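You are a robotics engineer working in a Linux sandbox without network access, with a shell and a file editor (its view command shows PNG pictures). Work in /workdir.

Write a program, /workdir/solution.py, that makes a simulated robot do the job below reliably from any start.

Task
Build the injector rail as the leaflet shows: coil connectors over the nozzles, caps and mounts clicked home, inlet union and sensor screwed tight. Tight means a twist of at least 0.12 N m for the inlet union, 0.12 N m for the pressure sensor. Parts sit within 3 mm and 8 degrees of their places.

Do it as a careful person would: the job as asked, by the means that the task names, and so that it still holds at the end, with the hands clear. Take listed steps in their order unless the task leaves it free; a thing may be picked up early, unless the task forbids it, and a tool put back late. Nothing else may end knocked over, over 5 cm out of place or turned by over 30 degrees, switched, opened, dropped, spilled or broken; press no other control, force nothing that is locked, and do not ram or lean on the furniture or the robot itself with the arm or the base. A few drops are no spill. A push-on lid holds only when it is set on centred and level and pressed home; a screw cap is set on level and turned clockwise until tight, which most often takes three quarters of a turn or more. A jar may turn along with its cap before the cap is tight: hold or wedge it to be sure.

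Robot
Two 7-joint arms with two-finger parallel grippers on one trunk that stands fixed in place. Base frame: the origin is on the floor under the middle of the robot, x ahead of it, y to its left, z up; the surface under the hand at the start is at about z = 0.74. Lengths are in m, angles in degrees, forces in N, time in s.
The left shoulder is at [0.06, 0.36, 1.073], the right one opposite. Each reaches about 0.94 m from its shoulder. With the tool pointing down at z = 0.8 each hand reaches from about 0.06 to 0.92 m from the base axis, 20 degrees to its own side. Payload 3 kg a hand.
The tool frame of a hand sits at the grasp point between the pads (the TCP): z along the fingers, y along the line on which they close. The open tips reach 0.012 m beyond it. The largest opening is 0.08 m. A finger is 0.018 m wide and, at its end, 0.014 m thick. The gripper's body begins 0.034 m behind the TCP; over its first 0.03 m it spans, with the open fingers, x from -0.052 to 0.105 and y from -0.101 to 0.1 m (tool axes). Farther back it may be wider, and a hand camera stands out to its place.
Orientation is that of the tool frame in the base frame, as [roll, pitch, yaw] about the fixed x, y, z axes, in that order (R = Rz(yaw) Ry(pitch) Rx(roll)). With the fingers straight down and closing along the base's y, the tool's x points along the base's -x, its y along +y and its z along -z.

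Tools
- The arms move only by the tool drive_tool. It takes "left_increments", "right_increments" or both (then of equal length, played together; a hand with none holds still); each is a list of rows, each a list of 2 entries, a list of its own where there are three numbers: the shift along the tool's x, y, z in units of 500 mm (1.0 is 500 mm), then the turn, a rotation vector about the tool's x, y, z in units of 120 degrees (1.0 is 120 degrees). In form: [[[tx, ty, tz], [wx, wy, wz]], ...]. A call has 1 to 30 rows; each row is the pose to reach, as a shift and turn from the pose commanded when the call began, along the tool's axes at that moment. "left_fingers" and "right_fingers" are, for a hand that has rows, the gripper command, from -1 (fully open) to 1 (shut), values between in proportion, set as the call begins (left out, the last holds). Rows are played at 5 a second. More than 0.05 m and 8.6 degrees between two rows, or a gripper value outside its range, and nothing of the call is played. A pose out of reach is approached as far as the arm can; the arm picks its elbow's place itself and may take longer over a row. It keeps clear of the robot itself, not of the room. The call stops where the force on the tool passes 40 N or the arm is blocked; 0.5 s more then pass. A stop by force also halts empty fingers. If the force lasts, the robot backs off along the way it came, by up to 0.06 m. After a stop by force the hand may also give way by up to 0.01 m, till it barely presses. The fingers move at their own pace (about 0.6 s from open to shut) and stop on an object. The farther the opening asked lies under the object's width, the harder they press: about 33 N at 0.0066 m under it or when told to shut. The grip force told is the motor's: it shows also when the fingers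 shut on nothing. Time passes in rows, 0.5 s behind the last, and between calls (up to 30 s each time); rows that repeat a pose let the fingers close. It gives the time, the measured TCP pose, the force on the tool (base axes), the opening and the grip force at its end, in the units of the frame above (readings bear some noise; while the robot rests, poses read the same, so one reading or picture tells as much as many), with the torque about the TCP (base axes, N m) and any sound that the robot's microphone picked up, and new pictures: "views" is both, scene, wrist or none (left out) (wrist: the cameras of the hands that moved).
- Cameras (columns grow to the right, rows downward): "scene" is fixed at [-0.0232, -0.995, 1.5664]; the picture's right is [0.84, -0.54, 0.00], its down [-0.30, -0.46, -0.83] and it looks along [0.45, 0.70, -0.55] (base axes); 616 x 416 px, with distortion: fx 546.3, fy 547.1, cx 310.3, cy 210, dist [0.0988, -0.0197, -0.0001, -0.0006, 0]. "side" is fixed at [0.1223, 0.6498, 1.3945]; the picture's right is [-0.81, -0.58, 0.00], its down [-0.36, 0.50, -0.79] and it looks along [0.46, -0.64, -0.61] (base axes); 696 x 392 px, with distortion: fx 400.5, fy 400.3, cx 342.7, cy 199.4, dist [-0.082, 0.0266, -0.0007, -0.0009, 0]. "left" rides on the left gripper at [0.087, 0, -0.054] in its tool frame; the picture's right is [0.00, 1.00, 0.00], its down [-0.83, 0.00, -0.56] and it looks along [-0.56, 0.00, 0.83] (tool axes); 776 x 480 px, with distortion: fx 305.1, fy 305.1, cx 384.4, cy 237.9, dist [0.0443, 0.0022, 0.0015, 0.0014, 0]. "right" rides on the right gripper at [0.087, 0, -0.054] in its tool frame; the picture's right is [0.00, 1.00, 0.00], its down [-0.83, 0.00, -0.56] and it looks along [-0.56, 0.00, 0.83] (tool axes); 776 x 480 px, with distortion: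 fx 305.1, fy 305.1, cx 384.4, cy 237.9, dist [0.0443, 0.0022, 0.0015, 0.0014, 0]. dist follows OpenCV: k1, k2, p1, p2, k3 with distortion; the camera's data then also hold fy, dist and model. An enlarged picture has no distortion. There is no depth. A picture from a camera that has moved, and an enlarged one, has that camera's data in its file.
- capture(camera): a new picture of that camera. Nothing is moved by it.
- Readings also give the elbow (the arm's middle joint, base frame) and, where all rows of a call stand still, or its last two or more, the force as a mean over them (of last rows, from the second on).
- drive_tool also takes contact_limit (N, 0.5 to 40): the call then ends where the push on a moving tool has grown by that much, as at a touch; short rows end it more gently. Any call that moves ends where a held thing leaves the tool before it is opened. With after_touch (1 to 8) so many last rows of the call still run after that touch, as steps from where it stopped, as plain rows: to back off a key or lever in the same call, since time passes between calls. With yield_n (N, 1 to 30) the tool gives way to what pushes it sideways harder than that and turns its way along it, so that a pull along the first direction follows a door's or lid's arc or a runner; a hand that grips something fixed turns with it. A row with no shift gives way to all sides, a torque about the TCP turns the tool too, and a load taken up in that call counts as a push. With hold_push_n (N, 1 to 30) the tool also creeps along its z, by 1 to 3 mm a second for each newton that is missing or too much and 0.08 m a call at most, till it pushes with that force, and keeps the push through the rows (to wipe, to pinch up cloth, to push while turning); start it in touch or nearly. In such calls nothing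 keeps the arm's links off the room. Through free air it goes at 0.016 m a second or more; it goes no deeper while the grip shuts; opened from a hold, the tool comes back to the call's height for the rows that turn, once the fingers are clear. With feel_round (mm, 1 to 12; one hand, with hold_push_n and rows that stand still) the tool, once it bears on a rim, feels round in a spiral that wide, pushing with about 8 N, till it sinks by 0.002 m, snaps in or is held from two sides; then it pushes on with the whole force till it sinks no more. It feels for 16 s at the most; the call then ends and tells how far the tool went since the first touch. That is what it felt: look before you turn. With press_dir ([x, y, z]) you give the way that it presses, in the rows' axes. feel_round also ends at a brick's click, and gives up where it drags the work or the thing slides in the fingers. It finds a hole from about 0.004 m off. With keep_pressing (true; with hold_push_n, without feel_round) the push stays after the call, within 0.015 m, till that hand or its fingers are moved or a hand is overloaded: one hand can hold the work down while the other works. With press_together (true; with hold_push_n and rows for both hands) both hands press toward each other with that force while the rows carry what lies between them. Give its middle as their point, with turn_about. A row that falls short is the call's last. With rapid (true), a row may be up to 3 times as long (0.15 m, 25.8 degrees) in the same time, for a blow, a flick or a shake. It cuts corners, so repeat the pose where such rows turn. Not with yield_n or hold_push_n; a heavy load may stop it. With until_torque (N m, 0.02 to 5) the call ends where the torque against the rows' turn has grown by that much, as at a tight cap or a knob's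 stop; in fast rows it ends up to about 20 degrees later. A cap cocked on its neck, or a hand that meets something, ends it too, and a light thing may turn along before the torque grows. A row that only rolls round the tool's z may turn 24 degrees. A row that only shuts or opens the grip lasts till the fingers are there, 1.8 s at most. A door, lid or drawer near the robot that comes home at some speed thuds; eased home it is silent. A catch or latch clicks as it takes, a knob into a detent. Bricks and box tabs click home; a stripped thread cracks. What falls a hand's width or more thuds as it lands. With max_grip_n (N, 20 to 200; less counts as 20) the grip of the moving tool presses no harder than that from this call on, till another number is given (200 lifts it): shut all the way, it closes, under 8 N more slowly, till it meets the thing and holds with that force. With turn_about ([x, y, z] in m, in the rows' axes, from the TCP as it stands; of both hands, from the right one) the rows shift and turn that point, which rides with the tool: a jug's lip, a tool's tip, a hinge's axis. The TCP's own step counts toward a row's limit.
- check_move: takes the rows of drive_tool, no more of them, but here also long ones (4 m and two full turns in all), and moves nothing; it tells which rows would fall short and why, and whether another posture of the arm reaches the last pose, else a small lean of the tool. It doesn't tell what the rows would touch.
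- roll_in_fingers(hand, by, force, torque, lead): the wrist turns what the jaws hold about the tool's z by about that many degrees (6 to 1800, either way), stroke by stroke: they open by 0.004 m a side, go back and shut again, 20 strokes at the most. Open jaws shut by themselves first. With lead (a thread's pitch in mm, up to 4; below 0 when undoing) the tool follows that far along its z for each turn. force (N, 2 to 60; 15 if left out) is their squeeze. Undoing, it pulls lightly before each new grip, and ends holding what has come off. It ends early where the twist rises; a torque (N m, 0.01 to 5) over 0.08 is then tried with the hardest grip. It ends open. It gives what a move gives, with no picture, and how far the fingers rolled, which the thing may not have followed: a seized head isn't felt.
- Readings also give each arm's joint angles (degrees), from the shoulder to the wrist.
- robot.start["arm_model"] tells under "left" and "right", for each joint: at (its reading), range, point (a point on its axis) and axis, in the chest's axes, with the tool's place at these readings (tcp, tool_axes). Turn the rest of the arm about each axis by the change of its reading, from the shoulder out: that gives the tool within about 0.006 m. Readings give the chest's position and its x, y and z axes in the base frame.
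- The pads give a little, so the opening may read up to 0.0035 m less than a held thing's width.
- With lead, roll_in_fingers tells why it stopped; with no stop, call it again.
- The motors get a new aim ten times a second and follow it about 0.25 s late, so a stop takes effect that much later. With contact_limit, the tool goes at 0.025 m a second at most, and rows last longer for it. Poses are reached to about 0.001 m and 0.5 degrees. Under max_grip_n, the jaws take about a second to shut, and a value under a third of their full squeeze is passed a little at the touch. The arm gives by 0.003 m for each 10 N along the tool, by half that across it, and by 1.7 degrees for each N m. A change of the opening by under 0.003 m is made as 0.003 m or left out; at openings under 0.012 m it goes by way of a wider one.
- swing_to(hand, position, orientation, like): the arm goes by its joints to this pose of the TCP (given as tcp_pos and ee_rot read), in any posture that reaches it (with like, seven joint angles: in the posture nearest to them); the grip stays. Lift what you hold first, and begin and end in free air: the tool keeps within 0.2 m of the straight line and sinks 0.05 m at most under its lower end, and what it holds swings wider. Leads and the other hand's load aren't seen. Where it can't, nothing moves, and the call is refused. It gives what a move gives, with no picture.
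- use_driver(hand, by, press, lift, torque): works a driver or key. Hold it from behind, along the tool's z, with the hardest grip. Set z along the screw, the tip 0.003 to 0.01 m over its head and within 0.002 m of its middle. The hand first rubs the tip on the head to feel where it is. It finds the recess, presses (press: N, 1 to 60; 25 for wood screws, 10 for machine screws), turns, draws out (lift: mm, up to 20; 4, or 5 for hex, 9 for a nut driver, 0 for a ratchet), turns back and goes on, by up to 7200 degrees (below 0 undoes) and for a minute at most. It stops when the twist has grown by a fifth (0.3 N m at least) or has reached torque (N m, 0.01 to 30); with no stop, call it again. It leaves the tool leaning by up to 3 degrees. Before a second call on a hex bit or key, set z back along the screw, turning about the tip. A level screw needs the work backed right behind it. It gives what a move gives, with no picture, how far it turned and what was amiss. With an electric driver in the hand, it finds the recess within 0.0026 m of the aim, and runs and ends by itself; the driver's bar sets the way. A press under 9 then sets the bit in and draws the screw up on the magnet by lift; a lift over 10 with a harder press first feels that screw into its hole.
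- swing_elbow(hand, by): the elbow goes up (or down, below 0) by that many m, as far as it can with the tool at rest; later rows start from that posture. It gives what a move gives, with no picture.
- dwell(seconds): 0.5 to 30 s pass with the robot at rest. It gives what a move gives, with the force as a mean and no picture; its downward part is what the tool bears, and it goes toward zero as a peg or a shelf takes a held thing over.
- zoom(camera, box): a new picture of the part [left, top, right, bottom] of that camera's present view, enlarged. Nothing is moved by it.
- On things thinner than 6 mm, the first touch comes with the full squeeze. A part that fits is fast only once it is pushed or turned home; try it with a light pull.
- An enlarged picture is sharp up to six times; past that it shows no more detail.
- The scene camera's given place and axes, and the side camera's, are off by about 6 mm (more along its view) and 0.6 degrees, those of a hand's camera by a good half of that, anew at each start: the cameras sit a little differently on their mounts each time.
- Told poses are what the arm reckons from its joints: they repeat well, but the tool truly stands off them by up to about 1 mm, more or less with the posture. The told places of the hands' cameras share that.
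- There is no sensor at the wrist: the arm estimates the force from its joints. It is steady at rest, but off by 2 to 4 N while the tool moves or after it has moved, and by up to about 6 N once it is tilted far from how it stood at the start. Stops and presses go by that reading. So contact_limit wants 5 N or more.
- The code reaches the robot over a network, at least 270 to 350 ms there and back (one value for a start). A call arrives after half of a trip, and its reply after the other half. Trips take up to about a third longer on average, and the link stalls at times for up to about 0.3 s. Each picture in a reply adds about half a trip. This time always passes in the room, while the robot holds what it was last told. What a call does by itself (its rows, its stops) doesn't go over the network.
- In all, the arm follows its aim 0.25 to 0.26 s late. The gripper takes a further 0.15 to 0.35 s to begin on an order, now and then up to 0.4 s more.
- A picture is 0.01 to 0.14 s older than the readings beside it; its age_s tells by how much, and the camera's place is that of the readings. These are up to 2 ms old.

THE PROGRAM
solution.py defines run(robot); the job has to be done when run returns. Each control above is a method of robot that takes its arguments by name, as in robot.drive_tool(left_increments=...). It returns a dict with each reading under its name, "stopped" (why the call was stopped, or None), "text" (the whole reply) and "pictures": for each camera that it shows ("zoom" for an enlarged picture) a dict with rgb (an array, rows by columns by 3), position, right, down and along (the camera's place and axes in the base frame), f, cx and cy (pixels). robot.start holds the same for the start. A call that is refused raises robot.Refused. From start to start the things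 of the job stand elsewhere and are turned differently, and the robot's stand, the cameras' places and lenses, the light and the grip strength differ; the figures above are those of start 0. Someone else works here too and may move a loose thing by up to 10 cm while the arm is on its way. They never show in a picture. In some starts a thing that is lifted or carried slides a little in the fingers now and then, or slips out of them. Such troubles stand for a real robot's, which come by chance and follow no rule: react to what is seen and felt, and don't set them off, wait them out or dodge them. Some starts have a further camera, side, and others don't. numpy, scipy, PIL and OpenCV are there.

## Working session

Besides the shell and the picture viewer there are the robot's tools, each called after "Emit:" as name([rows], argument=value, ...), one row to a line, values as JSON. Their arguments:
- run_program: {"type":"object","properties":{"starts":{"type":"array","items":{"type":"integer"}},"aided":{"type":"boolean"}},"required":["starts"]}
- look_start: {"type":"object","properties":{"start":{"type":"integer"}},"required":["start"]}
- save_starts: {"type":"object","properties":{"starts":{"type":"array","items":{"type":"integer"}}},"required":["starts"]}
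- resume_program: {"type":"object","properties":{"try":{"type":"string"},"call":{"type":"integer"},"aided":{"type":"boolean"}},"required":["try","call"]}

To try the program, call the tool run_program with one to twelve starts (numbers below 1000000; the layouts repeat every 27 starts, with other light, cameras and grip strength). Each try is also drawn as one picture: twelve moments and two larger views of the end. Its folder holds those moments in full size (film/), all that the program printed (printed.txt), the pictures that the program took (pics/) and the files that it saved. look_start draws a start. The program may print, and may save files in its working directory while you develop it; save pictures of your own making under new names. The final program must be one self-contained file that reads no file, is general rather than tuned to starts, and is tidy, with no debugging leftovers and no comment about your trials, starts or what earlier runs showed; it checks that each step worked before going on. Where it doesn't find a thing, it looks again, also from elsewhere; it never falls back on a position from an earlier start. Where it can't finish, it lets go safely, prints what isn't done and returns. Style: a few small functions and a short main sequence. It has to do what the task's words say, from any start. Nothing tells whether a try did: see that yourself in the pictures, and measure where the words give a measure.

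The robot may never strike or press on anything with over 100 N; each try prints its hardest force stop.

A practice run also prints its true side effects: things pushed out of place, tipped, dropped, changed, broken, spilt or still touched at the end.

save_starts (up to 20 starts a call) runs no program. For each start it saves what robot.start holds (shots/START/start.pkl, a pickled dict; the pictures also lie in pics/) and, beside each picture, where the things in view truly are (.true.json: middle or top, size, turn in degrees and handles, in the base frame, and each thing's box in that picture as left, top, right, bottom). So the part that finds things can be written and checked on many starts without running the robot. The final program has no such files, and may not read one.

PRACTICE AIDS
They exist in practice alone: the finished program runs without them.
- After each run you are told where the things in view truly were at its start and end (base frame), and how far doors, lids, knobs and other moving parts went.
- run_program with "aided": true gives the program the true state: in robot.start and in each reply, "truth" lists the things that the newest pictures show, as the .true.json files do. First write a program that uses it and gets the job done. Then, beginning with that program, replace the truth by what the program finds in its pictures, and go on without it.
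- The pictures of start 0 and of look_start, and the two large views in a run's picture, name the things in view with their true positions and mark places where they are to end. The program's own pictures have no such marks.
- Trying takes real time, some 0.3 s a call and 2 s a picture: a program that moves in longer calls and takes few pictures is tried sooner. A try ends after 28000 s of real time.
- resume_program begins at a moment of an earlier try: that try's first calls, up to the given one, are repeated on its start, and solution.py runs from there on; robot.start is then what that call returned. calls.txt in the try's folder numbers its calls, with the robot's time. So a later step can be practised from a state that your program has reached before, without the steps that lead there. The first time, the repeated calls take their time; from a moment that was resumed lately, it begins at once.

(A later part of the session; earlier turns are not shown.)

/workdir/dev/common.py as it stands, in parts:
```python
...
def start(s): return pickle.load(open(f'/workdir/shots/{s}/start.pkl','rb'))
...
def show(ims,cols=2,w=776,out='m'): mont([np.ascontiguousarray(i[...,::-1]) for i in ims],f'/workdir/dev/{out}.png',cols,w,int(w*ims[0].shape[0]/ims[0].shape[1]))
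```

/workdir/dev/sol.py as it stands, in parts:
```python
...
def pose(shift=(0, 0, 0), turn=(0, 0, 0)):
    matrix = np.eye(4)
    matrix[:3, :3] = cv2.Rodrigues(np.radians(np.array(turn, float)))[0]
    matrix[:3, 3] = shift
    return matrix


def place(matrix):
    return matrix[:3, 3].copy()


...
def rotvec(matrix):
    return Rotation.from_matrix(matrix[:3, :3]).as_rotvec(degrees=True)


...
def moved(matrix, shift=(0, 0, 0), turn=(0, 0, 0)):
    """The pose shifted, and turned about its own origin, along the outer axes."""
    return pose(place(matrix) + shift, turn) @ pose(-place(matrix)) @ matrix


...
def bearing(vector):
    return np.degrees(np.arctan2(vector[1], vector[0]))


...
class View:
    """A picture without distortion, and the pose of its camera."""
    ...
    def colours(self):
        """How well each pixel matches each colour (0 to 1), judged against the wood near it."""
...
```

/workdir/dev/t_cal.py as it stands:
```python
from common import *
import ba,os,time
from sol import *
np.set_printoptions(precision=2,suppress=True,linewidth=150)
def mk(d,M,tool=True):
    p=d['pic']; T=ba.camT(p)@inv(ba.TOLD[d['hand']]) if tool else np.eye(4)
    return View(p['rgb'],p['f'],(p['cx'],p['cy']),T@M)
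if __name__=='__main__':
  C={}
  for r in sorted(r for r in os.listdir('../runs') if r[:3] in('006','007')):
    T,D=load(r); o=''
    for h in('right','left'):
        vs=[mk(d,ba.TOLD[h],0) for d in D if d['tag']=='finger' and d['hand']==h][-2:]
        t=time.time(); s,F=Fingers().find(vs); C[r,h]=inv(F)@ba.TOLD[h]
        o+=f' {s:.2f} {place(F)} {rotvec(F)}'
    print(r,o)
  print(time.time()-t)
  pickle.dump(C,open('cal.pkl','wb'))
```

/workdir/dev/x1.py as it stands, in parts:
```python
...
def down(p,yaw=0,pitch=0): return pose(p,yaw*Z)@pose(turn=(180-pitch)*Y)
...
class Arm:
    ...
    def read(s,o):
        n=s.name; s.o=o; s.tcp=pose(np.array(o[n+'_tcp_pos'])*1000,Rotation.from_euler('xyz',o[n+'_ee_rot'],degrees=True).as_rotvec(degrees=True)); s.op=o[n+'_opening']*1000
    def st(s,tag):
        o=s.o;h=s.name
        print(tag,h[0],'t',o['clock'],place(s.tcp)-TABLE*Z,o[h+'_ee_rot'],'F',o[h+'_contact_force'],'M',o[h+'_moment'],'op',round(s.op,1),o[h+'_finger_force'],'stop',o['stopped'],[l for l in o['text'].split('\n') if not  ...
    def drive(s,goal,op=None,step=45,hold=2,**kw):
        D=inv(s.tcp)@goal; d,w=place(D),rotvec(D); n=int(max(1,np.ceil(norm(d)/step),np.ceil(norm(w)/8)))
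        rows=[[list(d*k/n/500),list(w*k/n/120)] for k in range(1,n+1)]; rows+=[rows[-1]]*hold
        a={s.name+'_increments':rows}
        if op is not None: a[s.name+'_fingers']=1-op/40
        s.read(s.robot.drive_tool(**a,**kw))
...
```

View /workdir/dev/m.png

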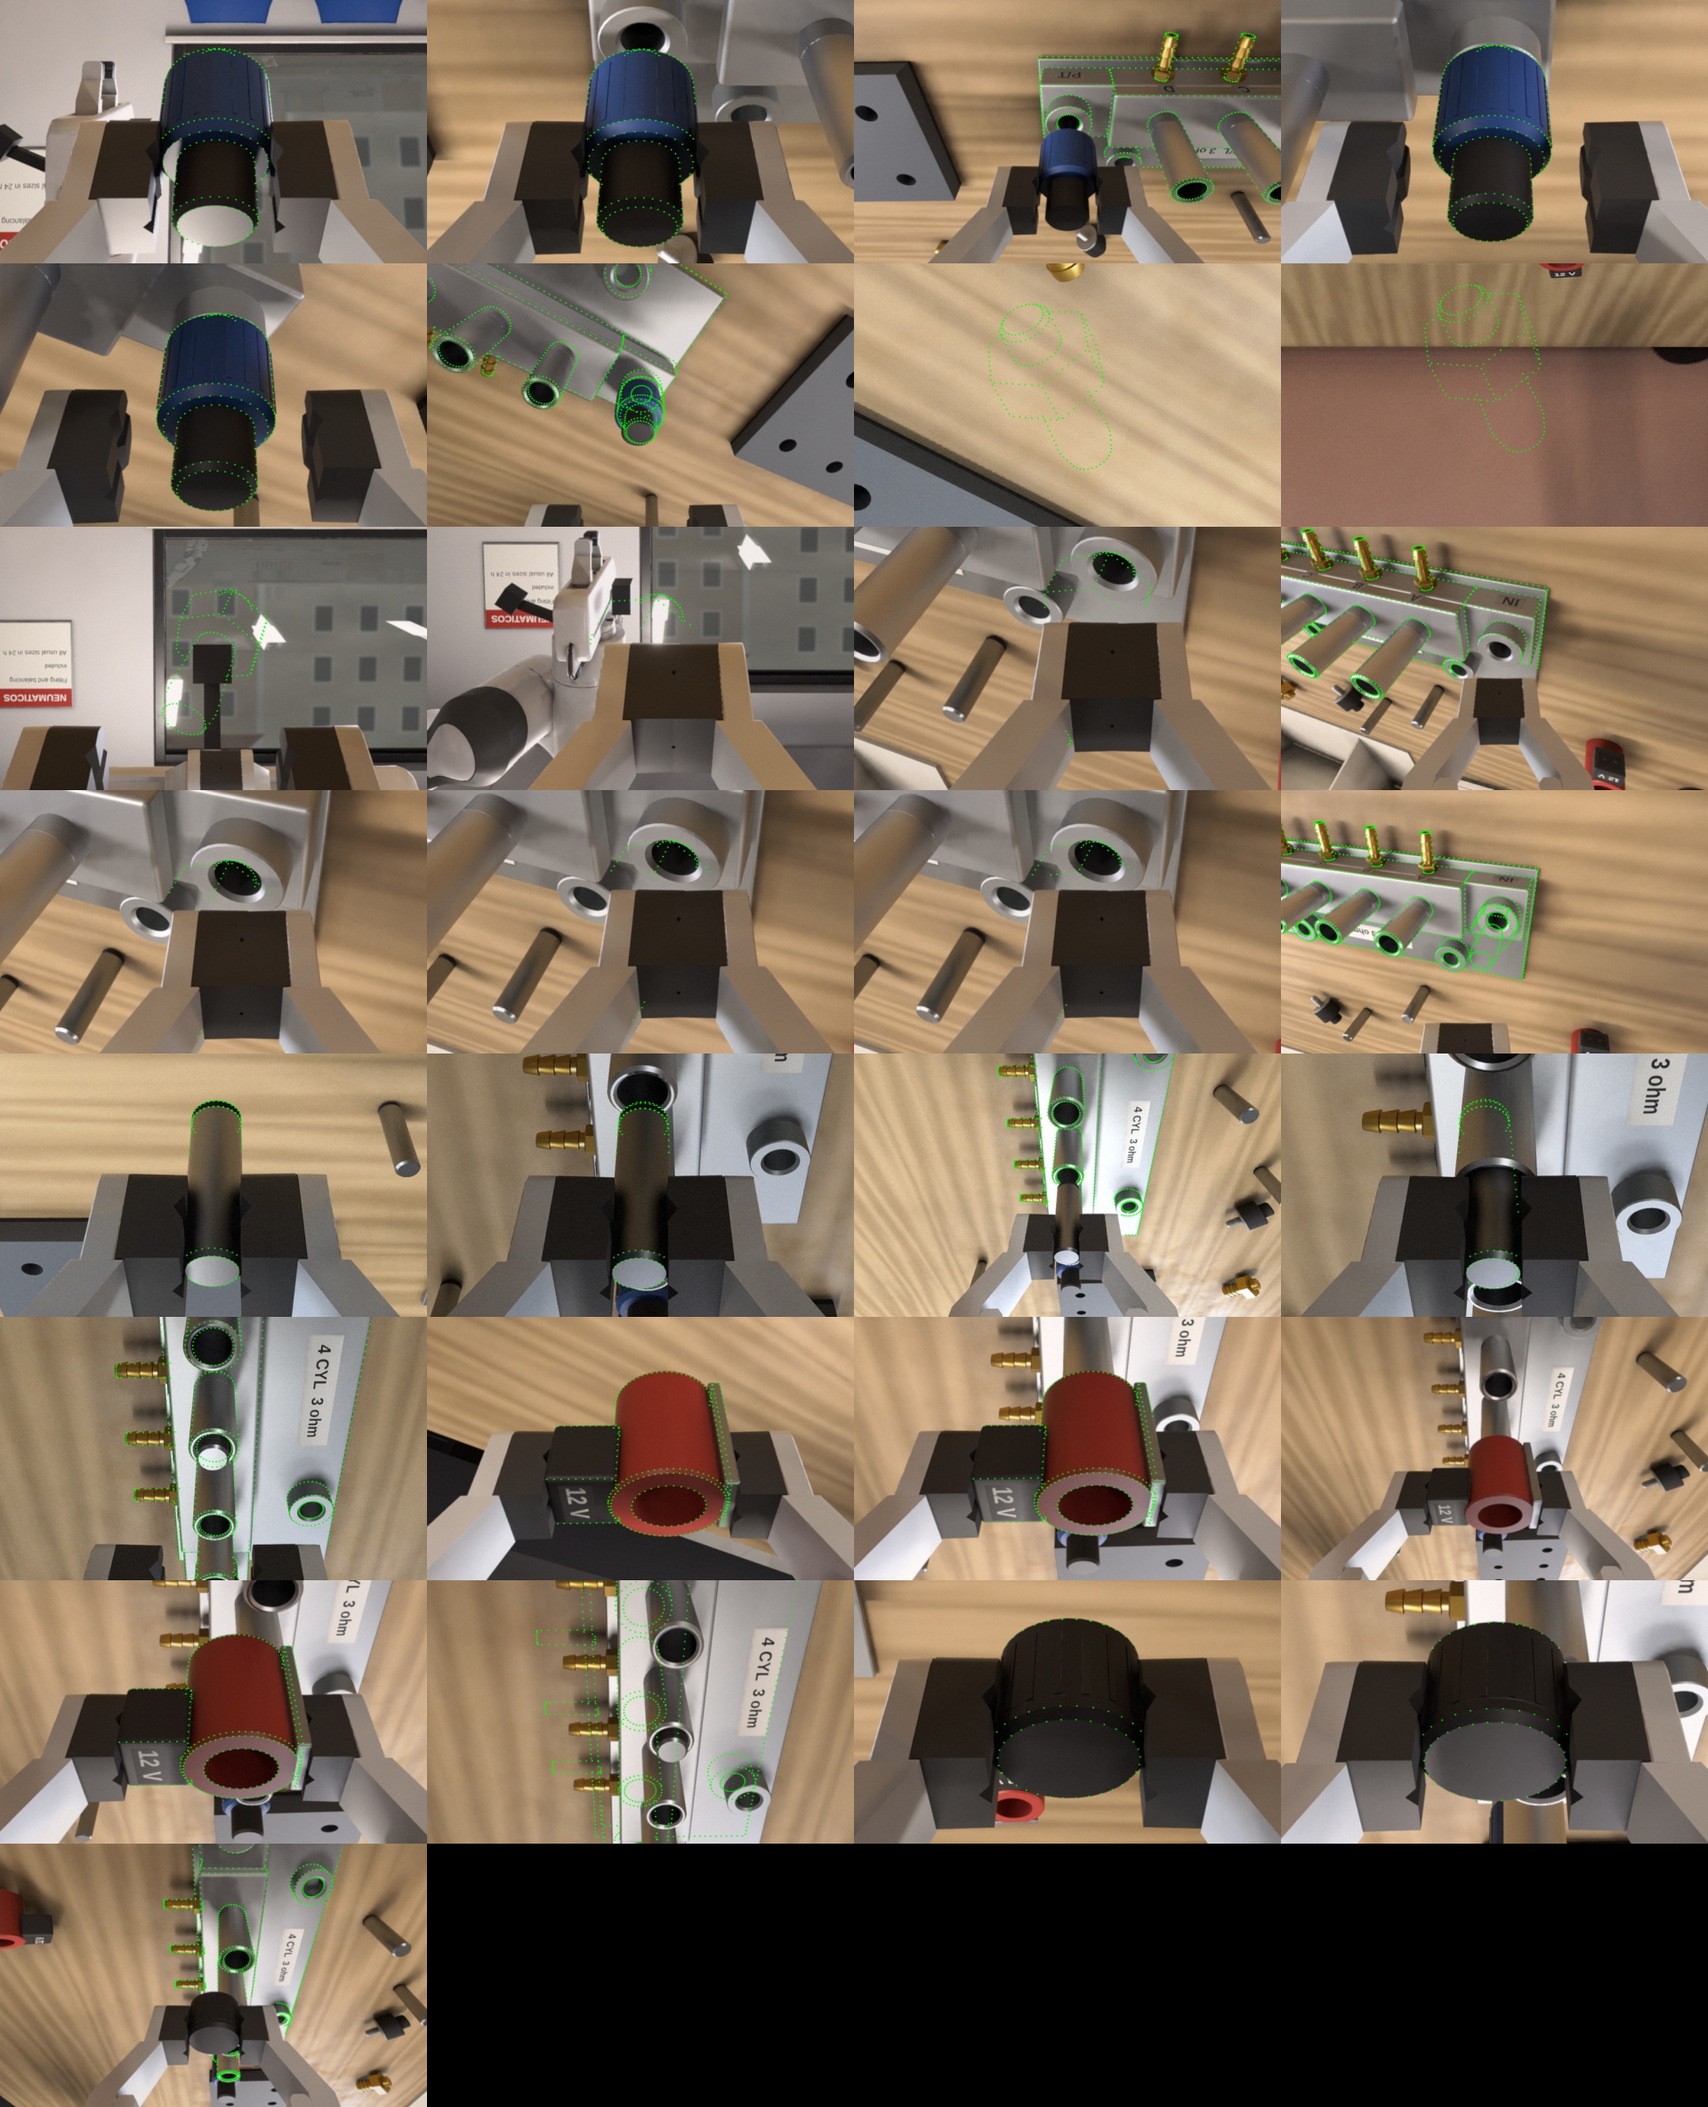

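```bash
cd /workdir/runs/009_start0 && sed -n 48,58p calls.txt | cut -c1-400; ls film
```

```text
48 170.7 s drive_tool
49 171.8 s drive_tool
50 173.5 s drive_tool
51 175.6 s drive_tool
52 176.1 s zoom
53 181.1 s drive_tool
54 181.4 s zoom
55 185.8 s drive_tool
56 187.9 s drive_tool
57 188.4 s zoom
58 191.1 s drive_tool
00_0s.png
01_12s.png
02_33s.png
03_46s.png
04_65s.png
05_122s.png
06_170s.png
07_191s.png
08_231s.png
09_260s.png
10_305s.png
11_337s.png
```

View /workdir/runs/009_start0/film.png

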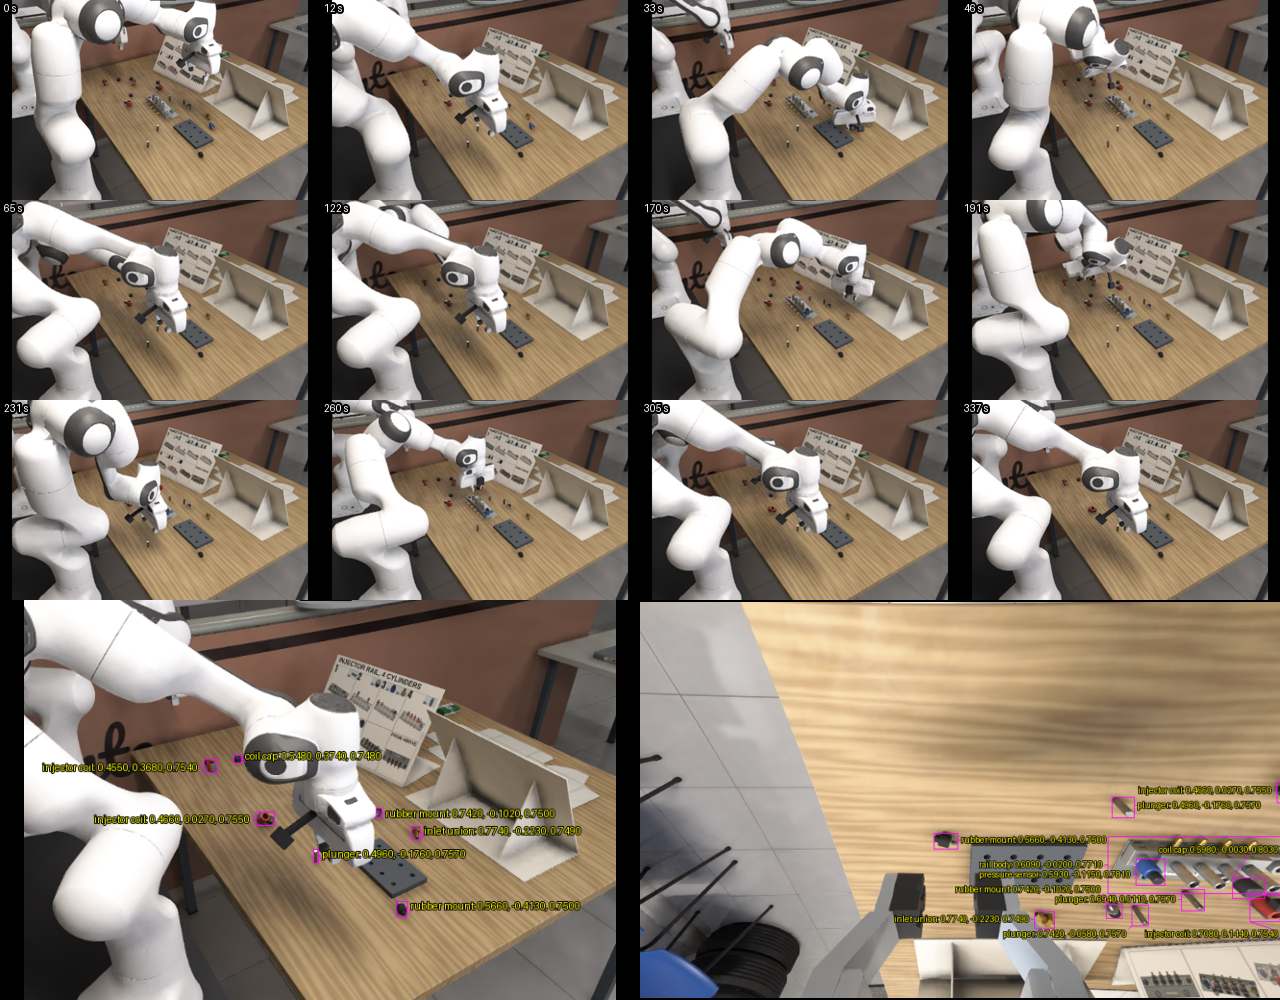

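```bash
cd /workdir/dev && sed -n 42,48p ../runs/009_start0/calls.txt; (cat sol.py; sed '/^def run/,$d' x1.py; cat <<'E'
def run(robot):
    R=Arm.__new__(Arm); R.robot=robot; R.name='right'; R.side=-1; R.read(robot.start); print(R.o['text'])
    R.drive(moved(R.tcp,-60*Z),step=25); print(R.o['text'])
    o=robot.capture(camera='side'); o=robot.capture(camera='scene')
E
) > ../solution.py
```

```text
42 152.6 s zoom
43 158.1 s drive_tool
44 161.5 s drive_tool
45 161.9 s zoom
46 166.1 s drive_tool
47 169.7 s drive_tool
48 170.7 s drive_tool
```

Emit:
resume_program(try="009_start0", call=47)

```text
start 0: the program ran to its end; ended at 173 s after 3 calls; force stops 0; side effects: none; picture: runs/010_start0/film.png
truly, at the start (base frame, m): rail body middle [0.608, -0.02, 0.771], turned -92.0 degrees; plunger middle [0.4, -0.248, 0.757], turned 163.0 degrees; injector coil middle [0.708, 0.144, 0.754], turned -87.0 degrees; plunger middle [0.694, 0.011, 0.757], turned 56.0 degrees; injector coil middle [0.604, 0.277, 0.754], turned 137.0 degrees; plunger middle [0.496, -0.176, 0.757], turned -101.0 degrees; injector coil middle [0.474, 0.093, 0.754], turned -145.0 degrees; plunger middle [0.742, -0.058, 0.757], turned 126.0 degrees; injector coil middle [0.455, 0.368, 0.754], turned -171.0 degrees; rubber mount middle [0.566, -0.413, 0.75], turned -110.0 degrees; rubber mount middle [0.742, -0.102, 0.75], turned 34.0 degrees; inlet union middle [0.774, -0.223, 0.749], turned -34.0 degrees; pressure sensor middle [0.731, -0.298, 0.751], turned 66.0 degrees; coil cap middle [0.621, 0.341, 0.748], turned 110.0 degrees; coil cap middle [0.529, 0.17, 0.748], turned -32.0 degrees; coil cap middle [0.548, 0.374, 0.748], turned -34.0 degrees
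truly, at the end (base frame, m): rail body middle [0.608, -0.019, 0.771], turned -92.0 degrees; plunger middle [0.4, -0.248, 0.757], turned 163.0 degrees; injector coil middle [0.708, 0.144, 0.754], turned -87.0 degrees; plunger middle [0.694, 0.011, 0.757], turned 56.0 degrees; injector coil middle [0.604, 0.277, 0.754], turned 137.0 degrees; plunger middle [0.496, -0.176, 0.757], turned -101.0 degrees; injector coil middle [0.474, 0.093, 0.754], turned -145.0 degrees; plunger middle [0.742, -0.058, 0.757], turned 126.0 degrees; injector coil middle [0.455, 0.368, 0.754], turned -171.0 degrees; rubber mount middle [0.566, -0.413, 0.75], turned -110.0 degrees; rubber mount middle [0.742, -0.102, 0.75], turned 34.0 degrees; inlet union middle [0.774, -0.223, 0.749], turned -34.0 degrees; pressure sensor middle [0.592, -0.115, 0.781], turned -3.0 degrees; coil cap middle [0.621, 0.341, 0.748], turned 110.0 degrees; coil cap middle [0.529, 0.17, 0.748], turned -32.0 degrees; coil cap middle [0.548, 0.374, 0.748], turned -34.0 degrees
clock: 169.7
left_tcp_pos: [0.3778, 0.3989, 0.98]
left_ee_rot: [-179.9, 0.1, -180.0]
left_contact_force: [1.8, -0.6, -0.1]
left_moment: [0.02, 0.21, 0.11]
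left_opening: 0.0346
left_finger_force: 0.1
left_joint angles: [-9.9, -34.3, 3.2, 165.9, 2.6, 48.3, -8.9]
left_elbow: [-0.0479, 0.337, 1.3802]
right_tcp_pos: [0.7801, -0.2143, 0.862]
right_ee_rot: [179.7, 0.1, 32.6]
right_contact_force: [-3.1, -0.5, -0.9]
right_moment: [-0.06, -0.26, -0.07]
right_opening: 0.0338
right_finger_force: 0.1
right_joint angles: [-156.1, -48.5, 163.3, 78.7, 14.8, 55.0, -208.6]
right_elbow: [0.334, -0.265, 1.223]
right hand out of reach, approached as far as the arm can: row 13 (row 13: joint 3, 7 at its end (1 is at the shoulder); short by 0.001 m and 7.0 degrees)
right joints allow a turn about the tool's z of: [340.0, 0.0]
chest position: [-0.0001, -0.0003, 1.0728]
chest axes: [[1.0, 0.0, 0.0], [0.0, 1.0, 0.0], [0.0, 0.0, 1.0]]
clock: 171.7
left_tcp_pos: [0.3778, 0.3991, 0.98]
left_ee_rot: [-179.9, 0.1, -179.9]
left_contact_force: [1.9, -0.7, -0.4]
left_mean force: [1.79, -0.63, -0.26]
left_moment: [0.04, 0.23, 0.12]
left_opening: 0.0346
left_finger_force: 0.1
left_joint angles: [-9.9, -34.3, 3.2, 165.9, 2.6, 48.3, -8.9]
left_elbow: [-0.0479, 0.337, 1.3802]
right_tcp_pos: [0.7799, -0.213, 0.8015]
right_ee_rot: [179.8, 0.3, 32.1]
right_contact_force: [-3.1, -2.3, 0.3]
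right_mean force: [-2.96, -2.3, 0.24]
right_moment: [0.27, -0.3, -0.05]
right_opening: 0.0338
right_finger_force: 0.1
right_joint angles: [-156.1, -54.7, 163.4, 77.1, 17.1, 50.8, -209.0]
right_elbow: [0.3469, -0.259, 1.1911]
right joints allow a turn about the tool's z of: [340.0, 0.0]
chest position: [-0.0001, -0.0002, 1.0728]
chest axes: [[1.0, 0.0, 0.0], [0.0, 1.0, 0.0], [0.0, 0.0, 1.0]]
```

```bash
cd /workdir/dev
grep -n roll ../runs/009_start0/calls.txt; (cat sol.py; sed '/^def run/,$d' x1.py; cat <<'E'
def run(robot):
    A={}
    for h,sd in(('right',-1),('left',1)):
        R=A[h]=Arm.__new__(Arm); R.robot=robot; R.name=h; R.side=sd; R.read(robot.start); R.yaw=0
    L=A['left'];R=A['right']
    for tq in(.12,.18,.22,.26,.3,.36,.45,.6):
        L.read(robot.roll_in_fingers(hand='left',by=30,force=20,torque=tq,lead=1.5)); L.st(f'roll {tq}')
        o=robot.capture(camera='left'); print([(t['name'],t['centre'],t['yaw']) for t in o['truth'] if t['name'] in('rail body','pressure sensor')])
    L.drive(moved(L.tcp,100*Z))
    def sw(a,p,yaw,pitch=0):
        g=down(p,yaw,pitch); az=bearing(place(g)-[60,360*a.side,0]); t=a.o['clock']
        try:
            a.read(robot.swing_to(hand=a.name,position=list(place(g)/1000),orientation=list(Rotation.from_matrix(g[:3,:3]).as_euler('xyz',degrees=True)),like=[-az*a.side,10,0,120,0,55,(yaw-az)*a.side]))
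            print('swing',p,yaw,a.o['clock'],place(a.tcp)-p,rotvec(a.tcp@inv(g)),a.o[a.name+'_joint angles'],a.o['stopped'],a.o['text'].split('chest axes')[1].split('\n')[1:])
        except robot.Refused as e: print('refused',p,yaw,e)
    sw(L,(450,350,900),0); sw(L,(600,200,860),-200); sw(L,(400,300,860),90); sw(L,(750,100,860),0);sw(L,(400,300,800),0); sw(L,(400,260,770),0); sw(L,(400,400,1000),0)
    sw(R,(500,0,980),90,45); sw(L,(500,64,1044),-90,45); sw(L,(400,400,1000),0); sw(R,(780,-213,860),213);  sw(R,(400,-400,860),-100)
E
) > ../solution.py
```

```text
37:37 122.0 s roll_in_fingers
39:39 149.4 s roll_in_fingers
70:70 215.0 s roll_in_fingers
72:72 218.1 s roll_in_fingers
74:74 221.1 s roll_in_fingers
```

Emit:
resume_program(try="009_start0", call=39, aided=true)

```text
start 0: the program ran to its end; ended at 290 s after 29 calls; force stops 0; side effects: none; picture: runs/011_start0/film.png
truly, at the start (base frame, m): rail body middle [0.608, -0.02, 0.771], turned -92.0 degrees; plunger middle [0.4, -0.248, 0.757], turned 163.0 degrees; injector coil middle [0.708, 0.144, 0.754], turned -87.0 degrees; plunger middle [0.694, 0.011, 0.757], turned 56.0 degrees; injector coil middle [0.604, 0.277, 0.754], turned 137.0 degrees; plunger middle [0.496, -0.176, 0.757], turned -101.0 degrees; injector coil middle [0.474, 0.093, 0.754], turned -145.0 degrees; plunger middle [0.742, -0.058, 0.757], turned 126.0 degrees; injector coil middle [0.455, 0.368, 0.754], turned -171.0 degrees; rubber mount middle [0.566, -0.413, 0.75], turned -110.0 degrees; rubber mount middle [0.742, -0.102, 0.75], turned 34.0 degrees; inlet union middle [0.774, -0.223, 0.749], turned -34.0 degrees; pressure sensor middle [0.731, -0.298, 0.751], turned 66.0 degrees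; coil cap middle [0.621, 0.341, 0.748], turned 110.0 degrees; coil cap middle [0.529, 0.17, 0.748], turned -32.0 degrees; coil cap middle [0.548, 0.374, 0.748], turned -34.0 degrees
truly, at the end (base frame, m): rail body middle [0.611, -0.018, 0.771], turned -97.0 degrees; plunger middle [0.4, -0.248, 0.757], turned 163.0 degrees; injector coil middle [0.708, 0.144, 0.754], turned -87.0 degrees; plunger middle [0.694, 0.011, 0.757], turned 56.0 degrees; injector coil middle [0.604, 0.277, 0.754], turned 137.0 degrees; plunger middle [0.496, -0.176, 0.757], turned -101.0 degrees; injector coil middle [0.474, 0.093, 0.754], turned -145.0 degrees; plunger middle [0.742, -0.058, 0.757], turned 126.0 degrees; injector coil middle [0.455, 0.368, 0.754], turned -171.0 degrees; rubber mount middle [0.566, -0.413, 0.75], turned -110.0 degrees; rubber mount middle [0.742, -0.102, 0.75], turned 34.0 degrees; inlet union middle [0.774, -0.223, 0.749], turned -34.0 degrees; pressure sensor middle [0.588, -0.112, 0.781], turned -7.0 degrees; coil cap middle [0.621, 0.341, 0.748], turned 110.0 degrees; coil cap middle [0.529, 0.17, 0.748], turned -32.0 degrees; coil cap middle [0.548, 0.374, 0.748], turned -34.0 degrees
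e sensor', [0.591, -0.114, 0.781], -3.0)]
roll 0.3 l t 203.0 [ 591.5 -114.9   56. ] [-179.5, 0.6, -56.4] F [2.3, 0.4, -0.3] M [-0.03, 0.1, -0.08] op 34.6 0.0 stop None ['fingers rolled: 30.0', 'strokes: 1']
[('rail body', [0.608, -0.018, 0.771], -93.0), ('pressure sensor', [0.591, -0.113, 0.781], -4.0)]
roll 0.36 l t 216.5 [ 591.3 -115.2   56. ] [-179.3, 0.5, -41.4] F [1.1, -0.9, 0.5] M [0.04, 0.01, 0.01] op 34.6 0.0 stop None ['fingers rolled: 30.0', 'strokes: 1']
[('rail body', [0.608, -0.019, 0.771], -94.0), ('pressure sensor', [0.59, -0.114, 0.781], -5.0)]
roll 0.45 l t 224.0 [ 591.  -114.9   56. ] [-179.7, 0.7, -71.5] F [2.3, 0.9, -2.1] M [-0.12, -0.04, 0.13] op 34.6 0.1 stop None ['fingers rolled: 30.0', 'strokes: 1']
[('rail body', [0.61, -0.017, 0.771], -95.0), ('pressure sensor', [0.59, -0.112, 0.781], -6.0)]
roll 0.6 l t 238.3 [ 591.3 -115.1   55.9] [-179.5, 0.3, -40.2] F [0.7, -0.4, -0.1] M [-0.06, -0.06, 0.0] op 34.6 0.0 stop None ['fingers rolled: 30.0', 'strokes: 1']
[('rail body', [0.611, -0.018, 0.771], -97.0), ('pressure sensor', [0.588, -0.112, 0.781], -7.0)]
swing (450, 350, 900) 0 245.7 [0.4 0.1 0.2] [ 0.2 -0.1  0.2] [-4.2, -8.0, 6.0, 157.8, 1.3, 30.1, 0.8] None []
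swing (600, 200, 860) -200 250.9 [-0.2 -0.2 -0.3] [-0.1  0.1  0. ] [1.6, 21.9, 14.7, 124.4, -9.4, 34.7, -177.1] None []
swing (400, 300, 860) 90 258.2 [-0.1  0.1 -0.3] [ 0.1 -0.1 -0. ] [-28.7, -8.9, 43.1, 165.8, 16.3, 21.5, 88.8] None []
swing (750, 100, 860) 0 261.8 [-0.1  0.3  0.2] [0.2 0.2 0.2] [21.7, 47.9, -1.4, 77.7, 1.1, 54.6, 20.3] None []
swing (400, 300, 800) 0 265.4 [-0.3  0.4  0.2] [-0.  -0.1 -0.1] [50.5, 9.6, -32.4, 163.3, 31.1, 9.9, -12.3] None []
swing (400, 260, 770) 0 266.9 [ 0.3 -0.4 -0.6] [ 0.  -0.1 -0. ] [43.7, 17.5, -16.5, 158.3, 45.3, 6.9, -17.2] None []
swing (400, 400, 1000) 0 269.5 [-0.6  0.1 -0.3] [-0.1  0.  -0. ] [-6.4, -31.8, -0.5, 160.9, -0.1, 50.9, -6.7] None []
swing (500, 0, 980) 90 272.4 [-0.3  0.5  0.1] [ 0.1 -0.1  0.2] [-23.9, 10.1, 59.2, 132.9, 64.6, 31.3, -111.4] None []
swing (500, 64, 1044) -90 275.7 [ 0.  -0.3 -0.4] [ 0.1 -0.1 -0.1] [62.4, -7.6, -35.9, 137.0, 57.6, 42.7, -106.1] None []
swing (400, 400, 1000) 0 279.1 [-0.4  0.8  0. ] [-0.1 -0.   0.3] [-6.2, -31.7, -0.7, 160.8, -0.3, 51.0, -6.3] None []
swing (780, -213, 860) 213 282.3 [-0.1  0.  -0.2] [ 0.2  0.1 -0.1] [-9.1, 51.5, 28.5, 77.9, -26.2, 57.2, -188.4] None []
swing (400, -400, 860) -100 289.8 [0.4 0.5 0.1] [-0.1  0.1  0.1] [-41.1, -8.9, 38.6, 166.2, 15.0, 21.7, 82.9] None []
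```

```bash
cd /workdir/runs/011_start0 && cut -c1-330 printed.txt | head -18
```

```text
roll 0.12 l t 161.5 [ 592.2 -114.8   55.6] [-179.2, -0.4, 25.9] F [2.3, 0.4, -0.1] M [-0.15, 0.06, 0.06] op 34.6 0.1 stop the twist at the wrist rose to the torque asked for ['fingers rolled: 2.0', 'strokes: 2', 'stopped: the twist at the wrist rose to the torque asked for']
[('rail body', [0.608, -0.019, 0.771], -92.0), ('pressure sensor', [0.592, -0.115, 0.781], -3.0)]
roll 0.18 l t 174.2 [ 592.1 -114.8   55.6] [-179.4, -0.5, 23.9] F [0.7, -0.2, -1.4] M [-0.11, 0.05, 0.11] op 34.6 0.1 stop the twist at the wrist rose to the torque asked for ['fingers rolled: 2.0', 'strokes: 2', 'stopped: the twist at the wrist rose to the torque asked for']
[('rail body', [0.608, -0.019, 0.771], -92.0), ('pressure sensor', [0.592, -0.115, 0.781], -3.0)]
roll 0.22 l t 187.9 [ 591.9 -114.7   55.7] [-179.1, -0.3, 3.3] F [1.5, -1.7, -2.3] M [0.19, 0.04, 0.17] op 34.6 0.0 stop the twist at the wrist rose to the torque asked for ['fingers rolled: 17.0', 'strokes: 2', 'stopped: the twist at the wrist rose to the torque asked for']
[('rail body', [0.608, -0.019, 0.771], -92.0), ('pressure sensor', [0.592, -0.115, 0.781], -3.0)]
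roll 0.26 l t 195.1 [ 592.2 -115.    55.8] [-179.0, 0.1, -26.5] F [1.6, 0.7, -0.1] M [-0.07, 0.08, 0.15] op 34.6 0.1 stop None ['fingers rolled: 30.0', 'strokes: 1']
[('rail body', [0.608, -0.019, 0.771], -93.0), ('pressure sensor', [0.591, -0.114, 0.781], -3.0)]
roll 0.3 l t 203.0 [ 591.5 -114.9   56. ] [-179.5, 0.6, -56.4] F [2.3, 0.4, -0.3] M [-0.03, 0.1, -0.08] op 34.6 0.0 stop None ['fingers rolled: 30.0', 'strokes: 1']
[('rail body', [0.608, -0.018, 0.771], -93.0), ('pressure sensor', [0.591, -0.113, 0.781], -4.0)]
roll 0.36 l t 216.5 [ 591.3 -115.2   56. ] [-179.3, 0.5, -41.4] F [1.1, -0.9, 0.5] M [0.04, 0.01, 0.01] op 34.6 0.0 stop None ['fingers rolled: 30.0', 'strokes: 1']
[('rail body', [0.608, -0.019, 0.771], -94.0), ('pressure sensor', [0.59, -0.114, 0.781], -5.0)]
roll 0.45 l t 224.0 [ 591.  -114.9   56. ] [-179.7, 0.7, -71.5] F [2.3, 0.9, -2.1] M [-0.12, -0.04, 0.13] op 34.6 0.1 stop None ['fingers rolled: 30.0', 'strokes: 1']
[('rail body', [0.61, -0.017, 0.771], -95.0), ('pressure sensor', [0.59, -0.112, 0.781], -6.0)]
roll 0.6 l t 238.3 [ 591.3 -115.1   55.9] [-179.5, 0.3, -40.2] F [0.7, -0.4, -0.1] M [-0.06, -0.06, 0.0] op 34.6 0.0 stop None ['fingers rolled: 30.0', 'strokes: 1']
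[('rail body', [0.611, -0.018, 0.771], -97.0), ('pressure sensor', [0.588, -0.112, 0.781], -7.0)]
swing (450, 350, 900) 0 245.7 [0.4 0.1 0.2] [ 0.2 -0.1  0.2] [-4.2, -8.0, 6.0, 157.8, 1.3, 30.1, 0.8] None []
swing (600, 200, 860) -200 250.9 [-0.2 -0.2 -0.3] [-0.1  0.1  0. ] [1.6, 21.9, 14.7, 124.4, -9.4, 34.7, -177.1] None []
```

```bash
cd /workdir/dev && (cat sol.py; sed '/^def run/,$d' x1.py; cat <<'E'
def run(robot):
    A={}
    for h,sd in(('right',-1),('left',1)):
        R=A[h]=Arm.__new__(Arm); R.robot=robot; R.name=h; R.side=sd; R.read(robot.start); R.yaw=0
    L=A['left'];R=A['right']
    def tr():
        o=robot.capture(camera='left'); print([(t['centre'],t['yaw']) for t in o['truth'] if t['name'] in('rail body','pressure sensor')])
    for tq in(.26,.32,.4,.5):
        L.read(robot.roll_in_fingers(hand='left',by=15,force=60,torque=tq,lead=1.5)); L.st(f'roll {tq}'); tr()
    L.drive(L.tcp,op=0,hold=2); L.st('shut')
    for k in range(6):
        L.drive(L.tcp@pose(turn=1.5*Z)); print(L.o['left_ee_rot'],L.o['left_moment'])
    tr()
E
) > ../solution.py
cat > t4.py <<'E'
from t_fit import *
ims=[]
for s in (1,4,7,9,14,17,20,23):
    st=start(s)
    for h in('left','right'):
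        b=ba.V(st['pictures'][h]); v=View(b.rgb,b.f,b.c,b.T)
        w=v.colours['wood']>.5
        im=v.rgb.copy(); im[~w]=(im[~w]*.6+np.array([0,0,100])).astype(np.uint8); ims.append(im)
show(ims,4,480)
E
python t4.py
```

```text
(no output)
```

Emit:
resume_program(try="009_start0", call=39, aided=true)

```text
start 0: the program ran to its end; ended at 195 s after 16 calls; force stops 0; side effects: rail sensor is still touched; picture: runs/012_start0/film.png
truly, at the start (base frame, m): rail body middle [0.608, -0.02, 0.771], turned -92.0 degrees; plunger middle [0.4, -0.248, 0.757], turned 163.0 degrees; injector coil middle [0.708, 0.144, 0.754], turned -87.0 degrees; plunger middle [0.694, 0.011, 0.757], turned 56.0 degrees; injector coil middle [0.604, 0.277, 0.754], turned 137.0 degrees; plunger middle [0.496, -0.176, 0.757], turned -101.0 degrees; injector coil middle [0.474, 0.093, 0.754], turned -145.0 degrees; plunger middle [0.742, -0.058, 0.757], turned 126.0 degrees; injector coil middle [0.455, 0.368, 0.754], turned -171.0 degrees; rubber mount middle [0.566, -0.413, 0.75], turned -110.0 degrees; rubber mount middle [0.742, -0.102, 0.75], turned 34.0 degrees; inlet union middle [0.774, -0.223, 0.749], turned -34.0 degrees; pressure sensor middle [0.731, -0.298, 0.751], turned 66.0 degrees; coil cap middle [0.621, 0.341, 0.748], turned 110.0 degrees; coil cap middle [0.529, 0.17, 0.748], turned -32.0 degrees; coil cap middle [0.548, 0.374, 0.748], turned -34.0 degrees
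truly, at the end (base frame, m): rail body middle [0.638, -0.03, 0.771], turned -114.0 degrees; plunger middle [0.4, -0.248, 0.757], turned 163.0 degrees; injector coil middle [0.708, 0.144, 0.754], turned -87.0 degrees; plunger middle [0.713, 0.002, 0.757], turned 55.0 degrees; injector coil middle [0.604, 0.277, 0.754], turned 137.0 degrees; plunger middle [0.496, -0.176, 0.757], turned -101.0 degrees; injector coil middle [0.474, 0.093, 0.754], turned -145.0 degrees; plunger middle [0.742, -0.058, 0.757], turned 126.0 degrees; injector coil middle [0.455, 0.368, 0.754], turned -171.0 degrees; rubber mount middle [0.566, -0.413, 0.75], turned -110.0 degrees; rubber mount middle [0.742, -0.102, 0.75], turned 34.0 degrees; inlet union middle [0.774, -0.223, 0.749], turned -34.0 degrees; pressure sensor middle [0.589, -0.113, 0.781], turned -24.0 degrees; coil cap middle [0.621, 0.341, 0.748], turned 110.0 degrees; coil cap middle [0.529, 0.17, 0.748], turned -32.0 degrees; coil cap middle [0.548, 0.374, 0.748], turned -34.0 degrees
roll 0.26 l t 162.5 [ 592.5 -115.1   55.7] [-179.5, -0.4, 19.2] F [2.0, -2.5, -0.8] M [0.25, 0.02, 0.04] op 34.2 0.1 stop the twist at the wrist rose to the torque asked for ['fingers rolled: 1.0', 'strokes: 2', 'stopped: the twist at the wrist rose to the torque asked for']
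[([0.617, -0.022, 0.771], -98.0), ([0.592, -0.116, 0.781], -8.0)]
roll 0.32 l t 169.2 [ 591.9 -115.2   55.6] [-179.6, -0.2, 4.3] F [2.2, 0.6, -0.7] M [0.07, 0.21, 0.05] op 34.2 0.1 stop None ['fingers rolled: 15.0', 'strokes: 1']
[([0.624, -0.025, 0.771], -104.0), ([0.59, -0.116, 0.781], -14.0)]
roll 0.4 l t 176.2 [ 591.7 -115.5   55.7] [-179.3, 0.0, -11.0] F [1.6, -1.4, -1.7] M [0.21, 0.06, 0.12] op 33.5 0.0 stop None ['fingers rolled: 15.0', 'strokes: 1']
[([0.632, -0.028, 0.771], -109.0), ([0.589, -0.115, 0.781], -20.0)]
roll 0.5 l t 182.5 [ 592.3 -115.1   55.8] [-179.3, 0.2, -25.8] F [3.4, -0.3, -1.6] M [0.09, 0.21, 0.23] op 34.2 0.1 stop None ['fingers rolled: 15.0', 'strokes: 1']
[([0.637, -0.03, 0.771], -113.0), ([0.589, -0.114, 0.781], -23.0)]
shut l t 184.9 [ 592.3 -115.1   55.7] [-179.3, 0.2, -25.8] F [3.2, 0.0, -1.6] M [0.11, 0.18, 0.21] op 21.2 32.9 stop None []
[-179.4, 0.2, -27.1] [0.18, 0.11, 0.44]
[-179.5, 0.1, -28.6] [0.14, -0.16, 0.4]
[-179.5, 0.0, -29.8] [0.08, -0.12, 0.42]
[-179.6, 0.0, -31.5] [-0.01, 0.07, 0.32]
[-179.3, 0.0, -33.1] [0.08, 0.1, 0.32]
[-179.3, 0.0, -34.2] [-0.07, 0.12, 0.48]
[([0.638, -0.03, 0.771], -114.0), ([0.589, -0.113, 0.781], -24.0)]
```

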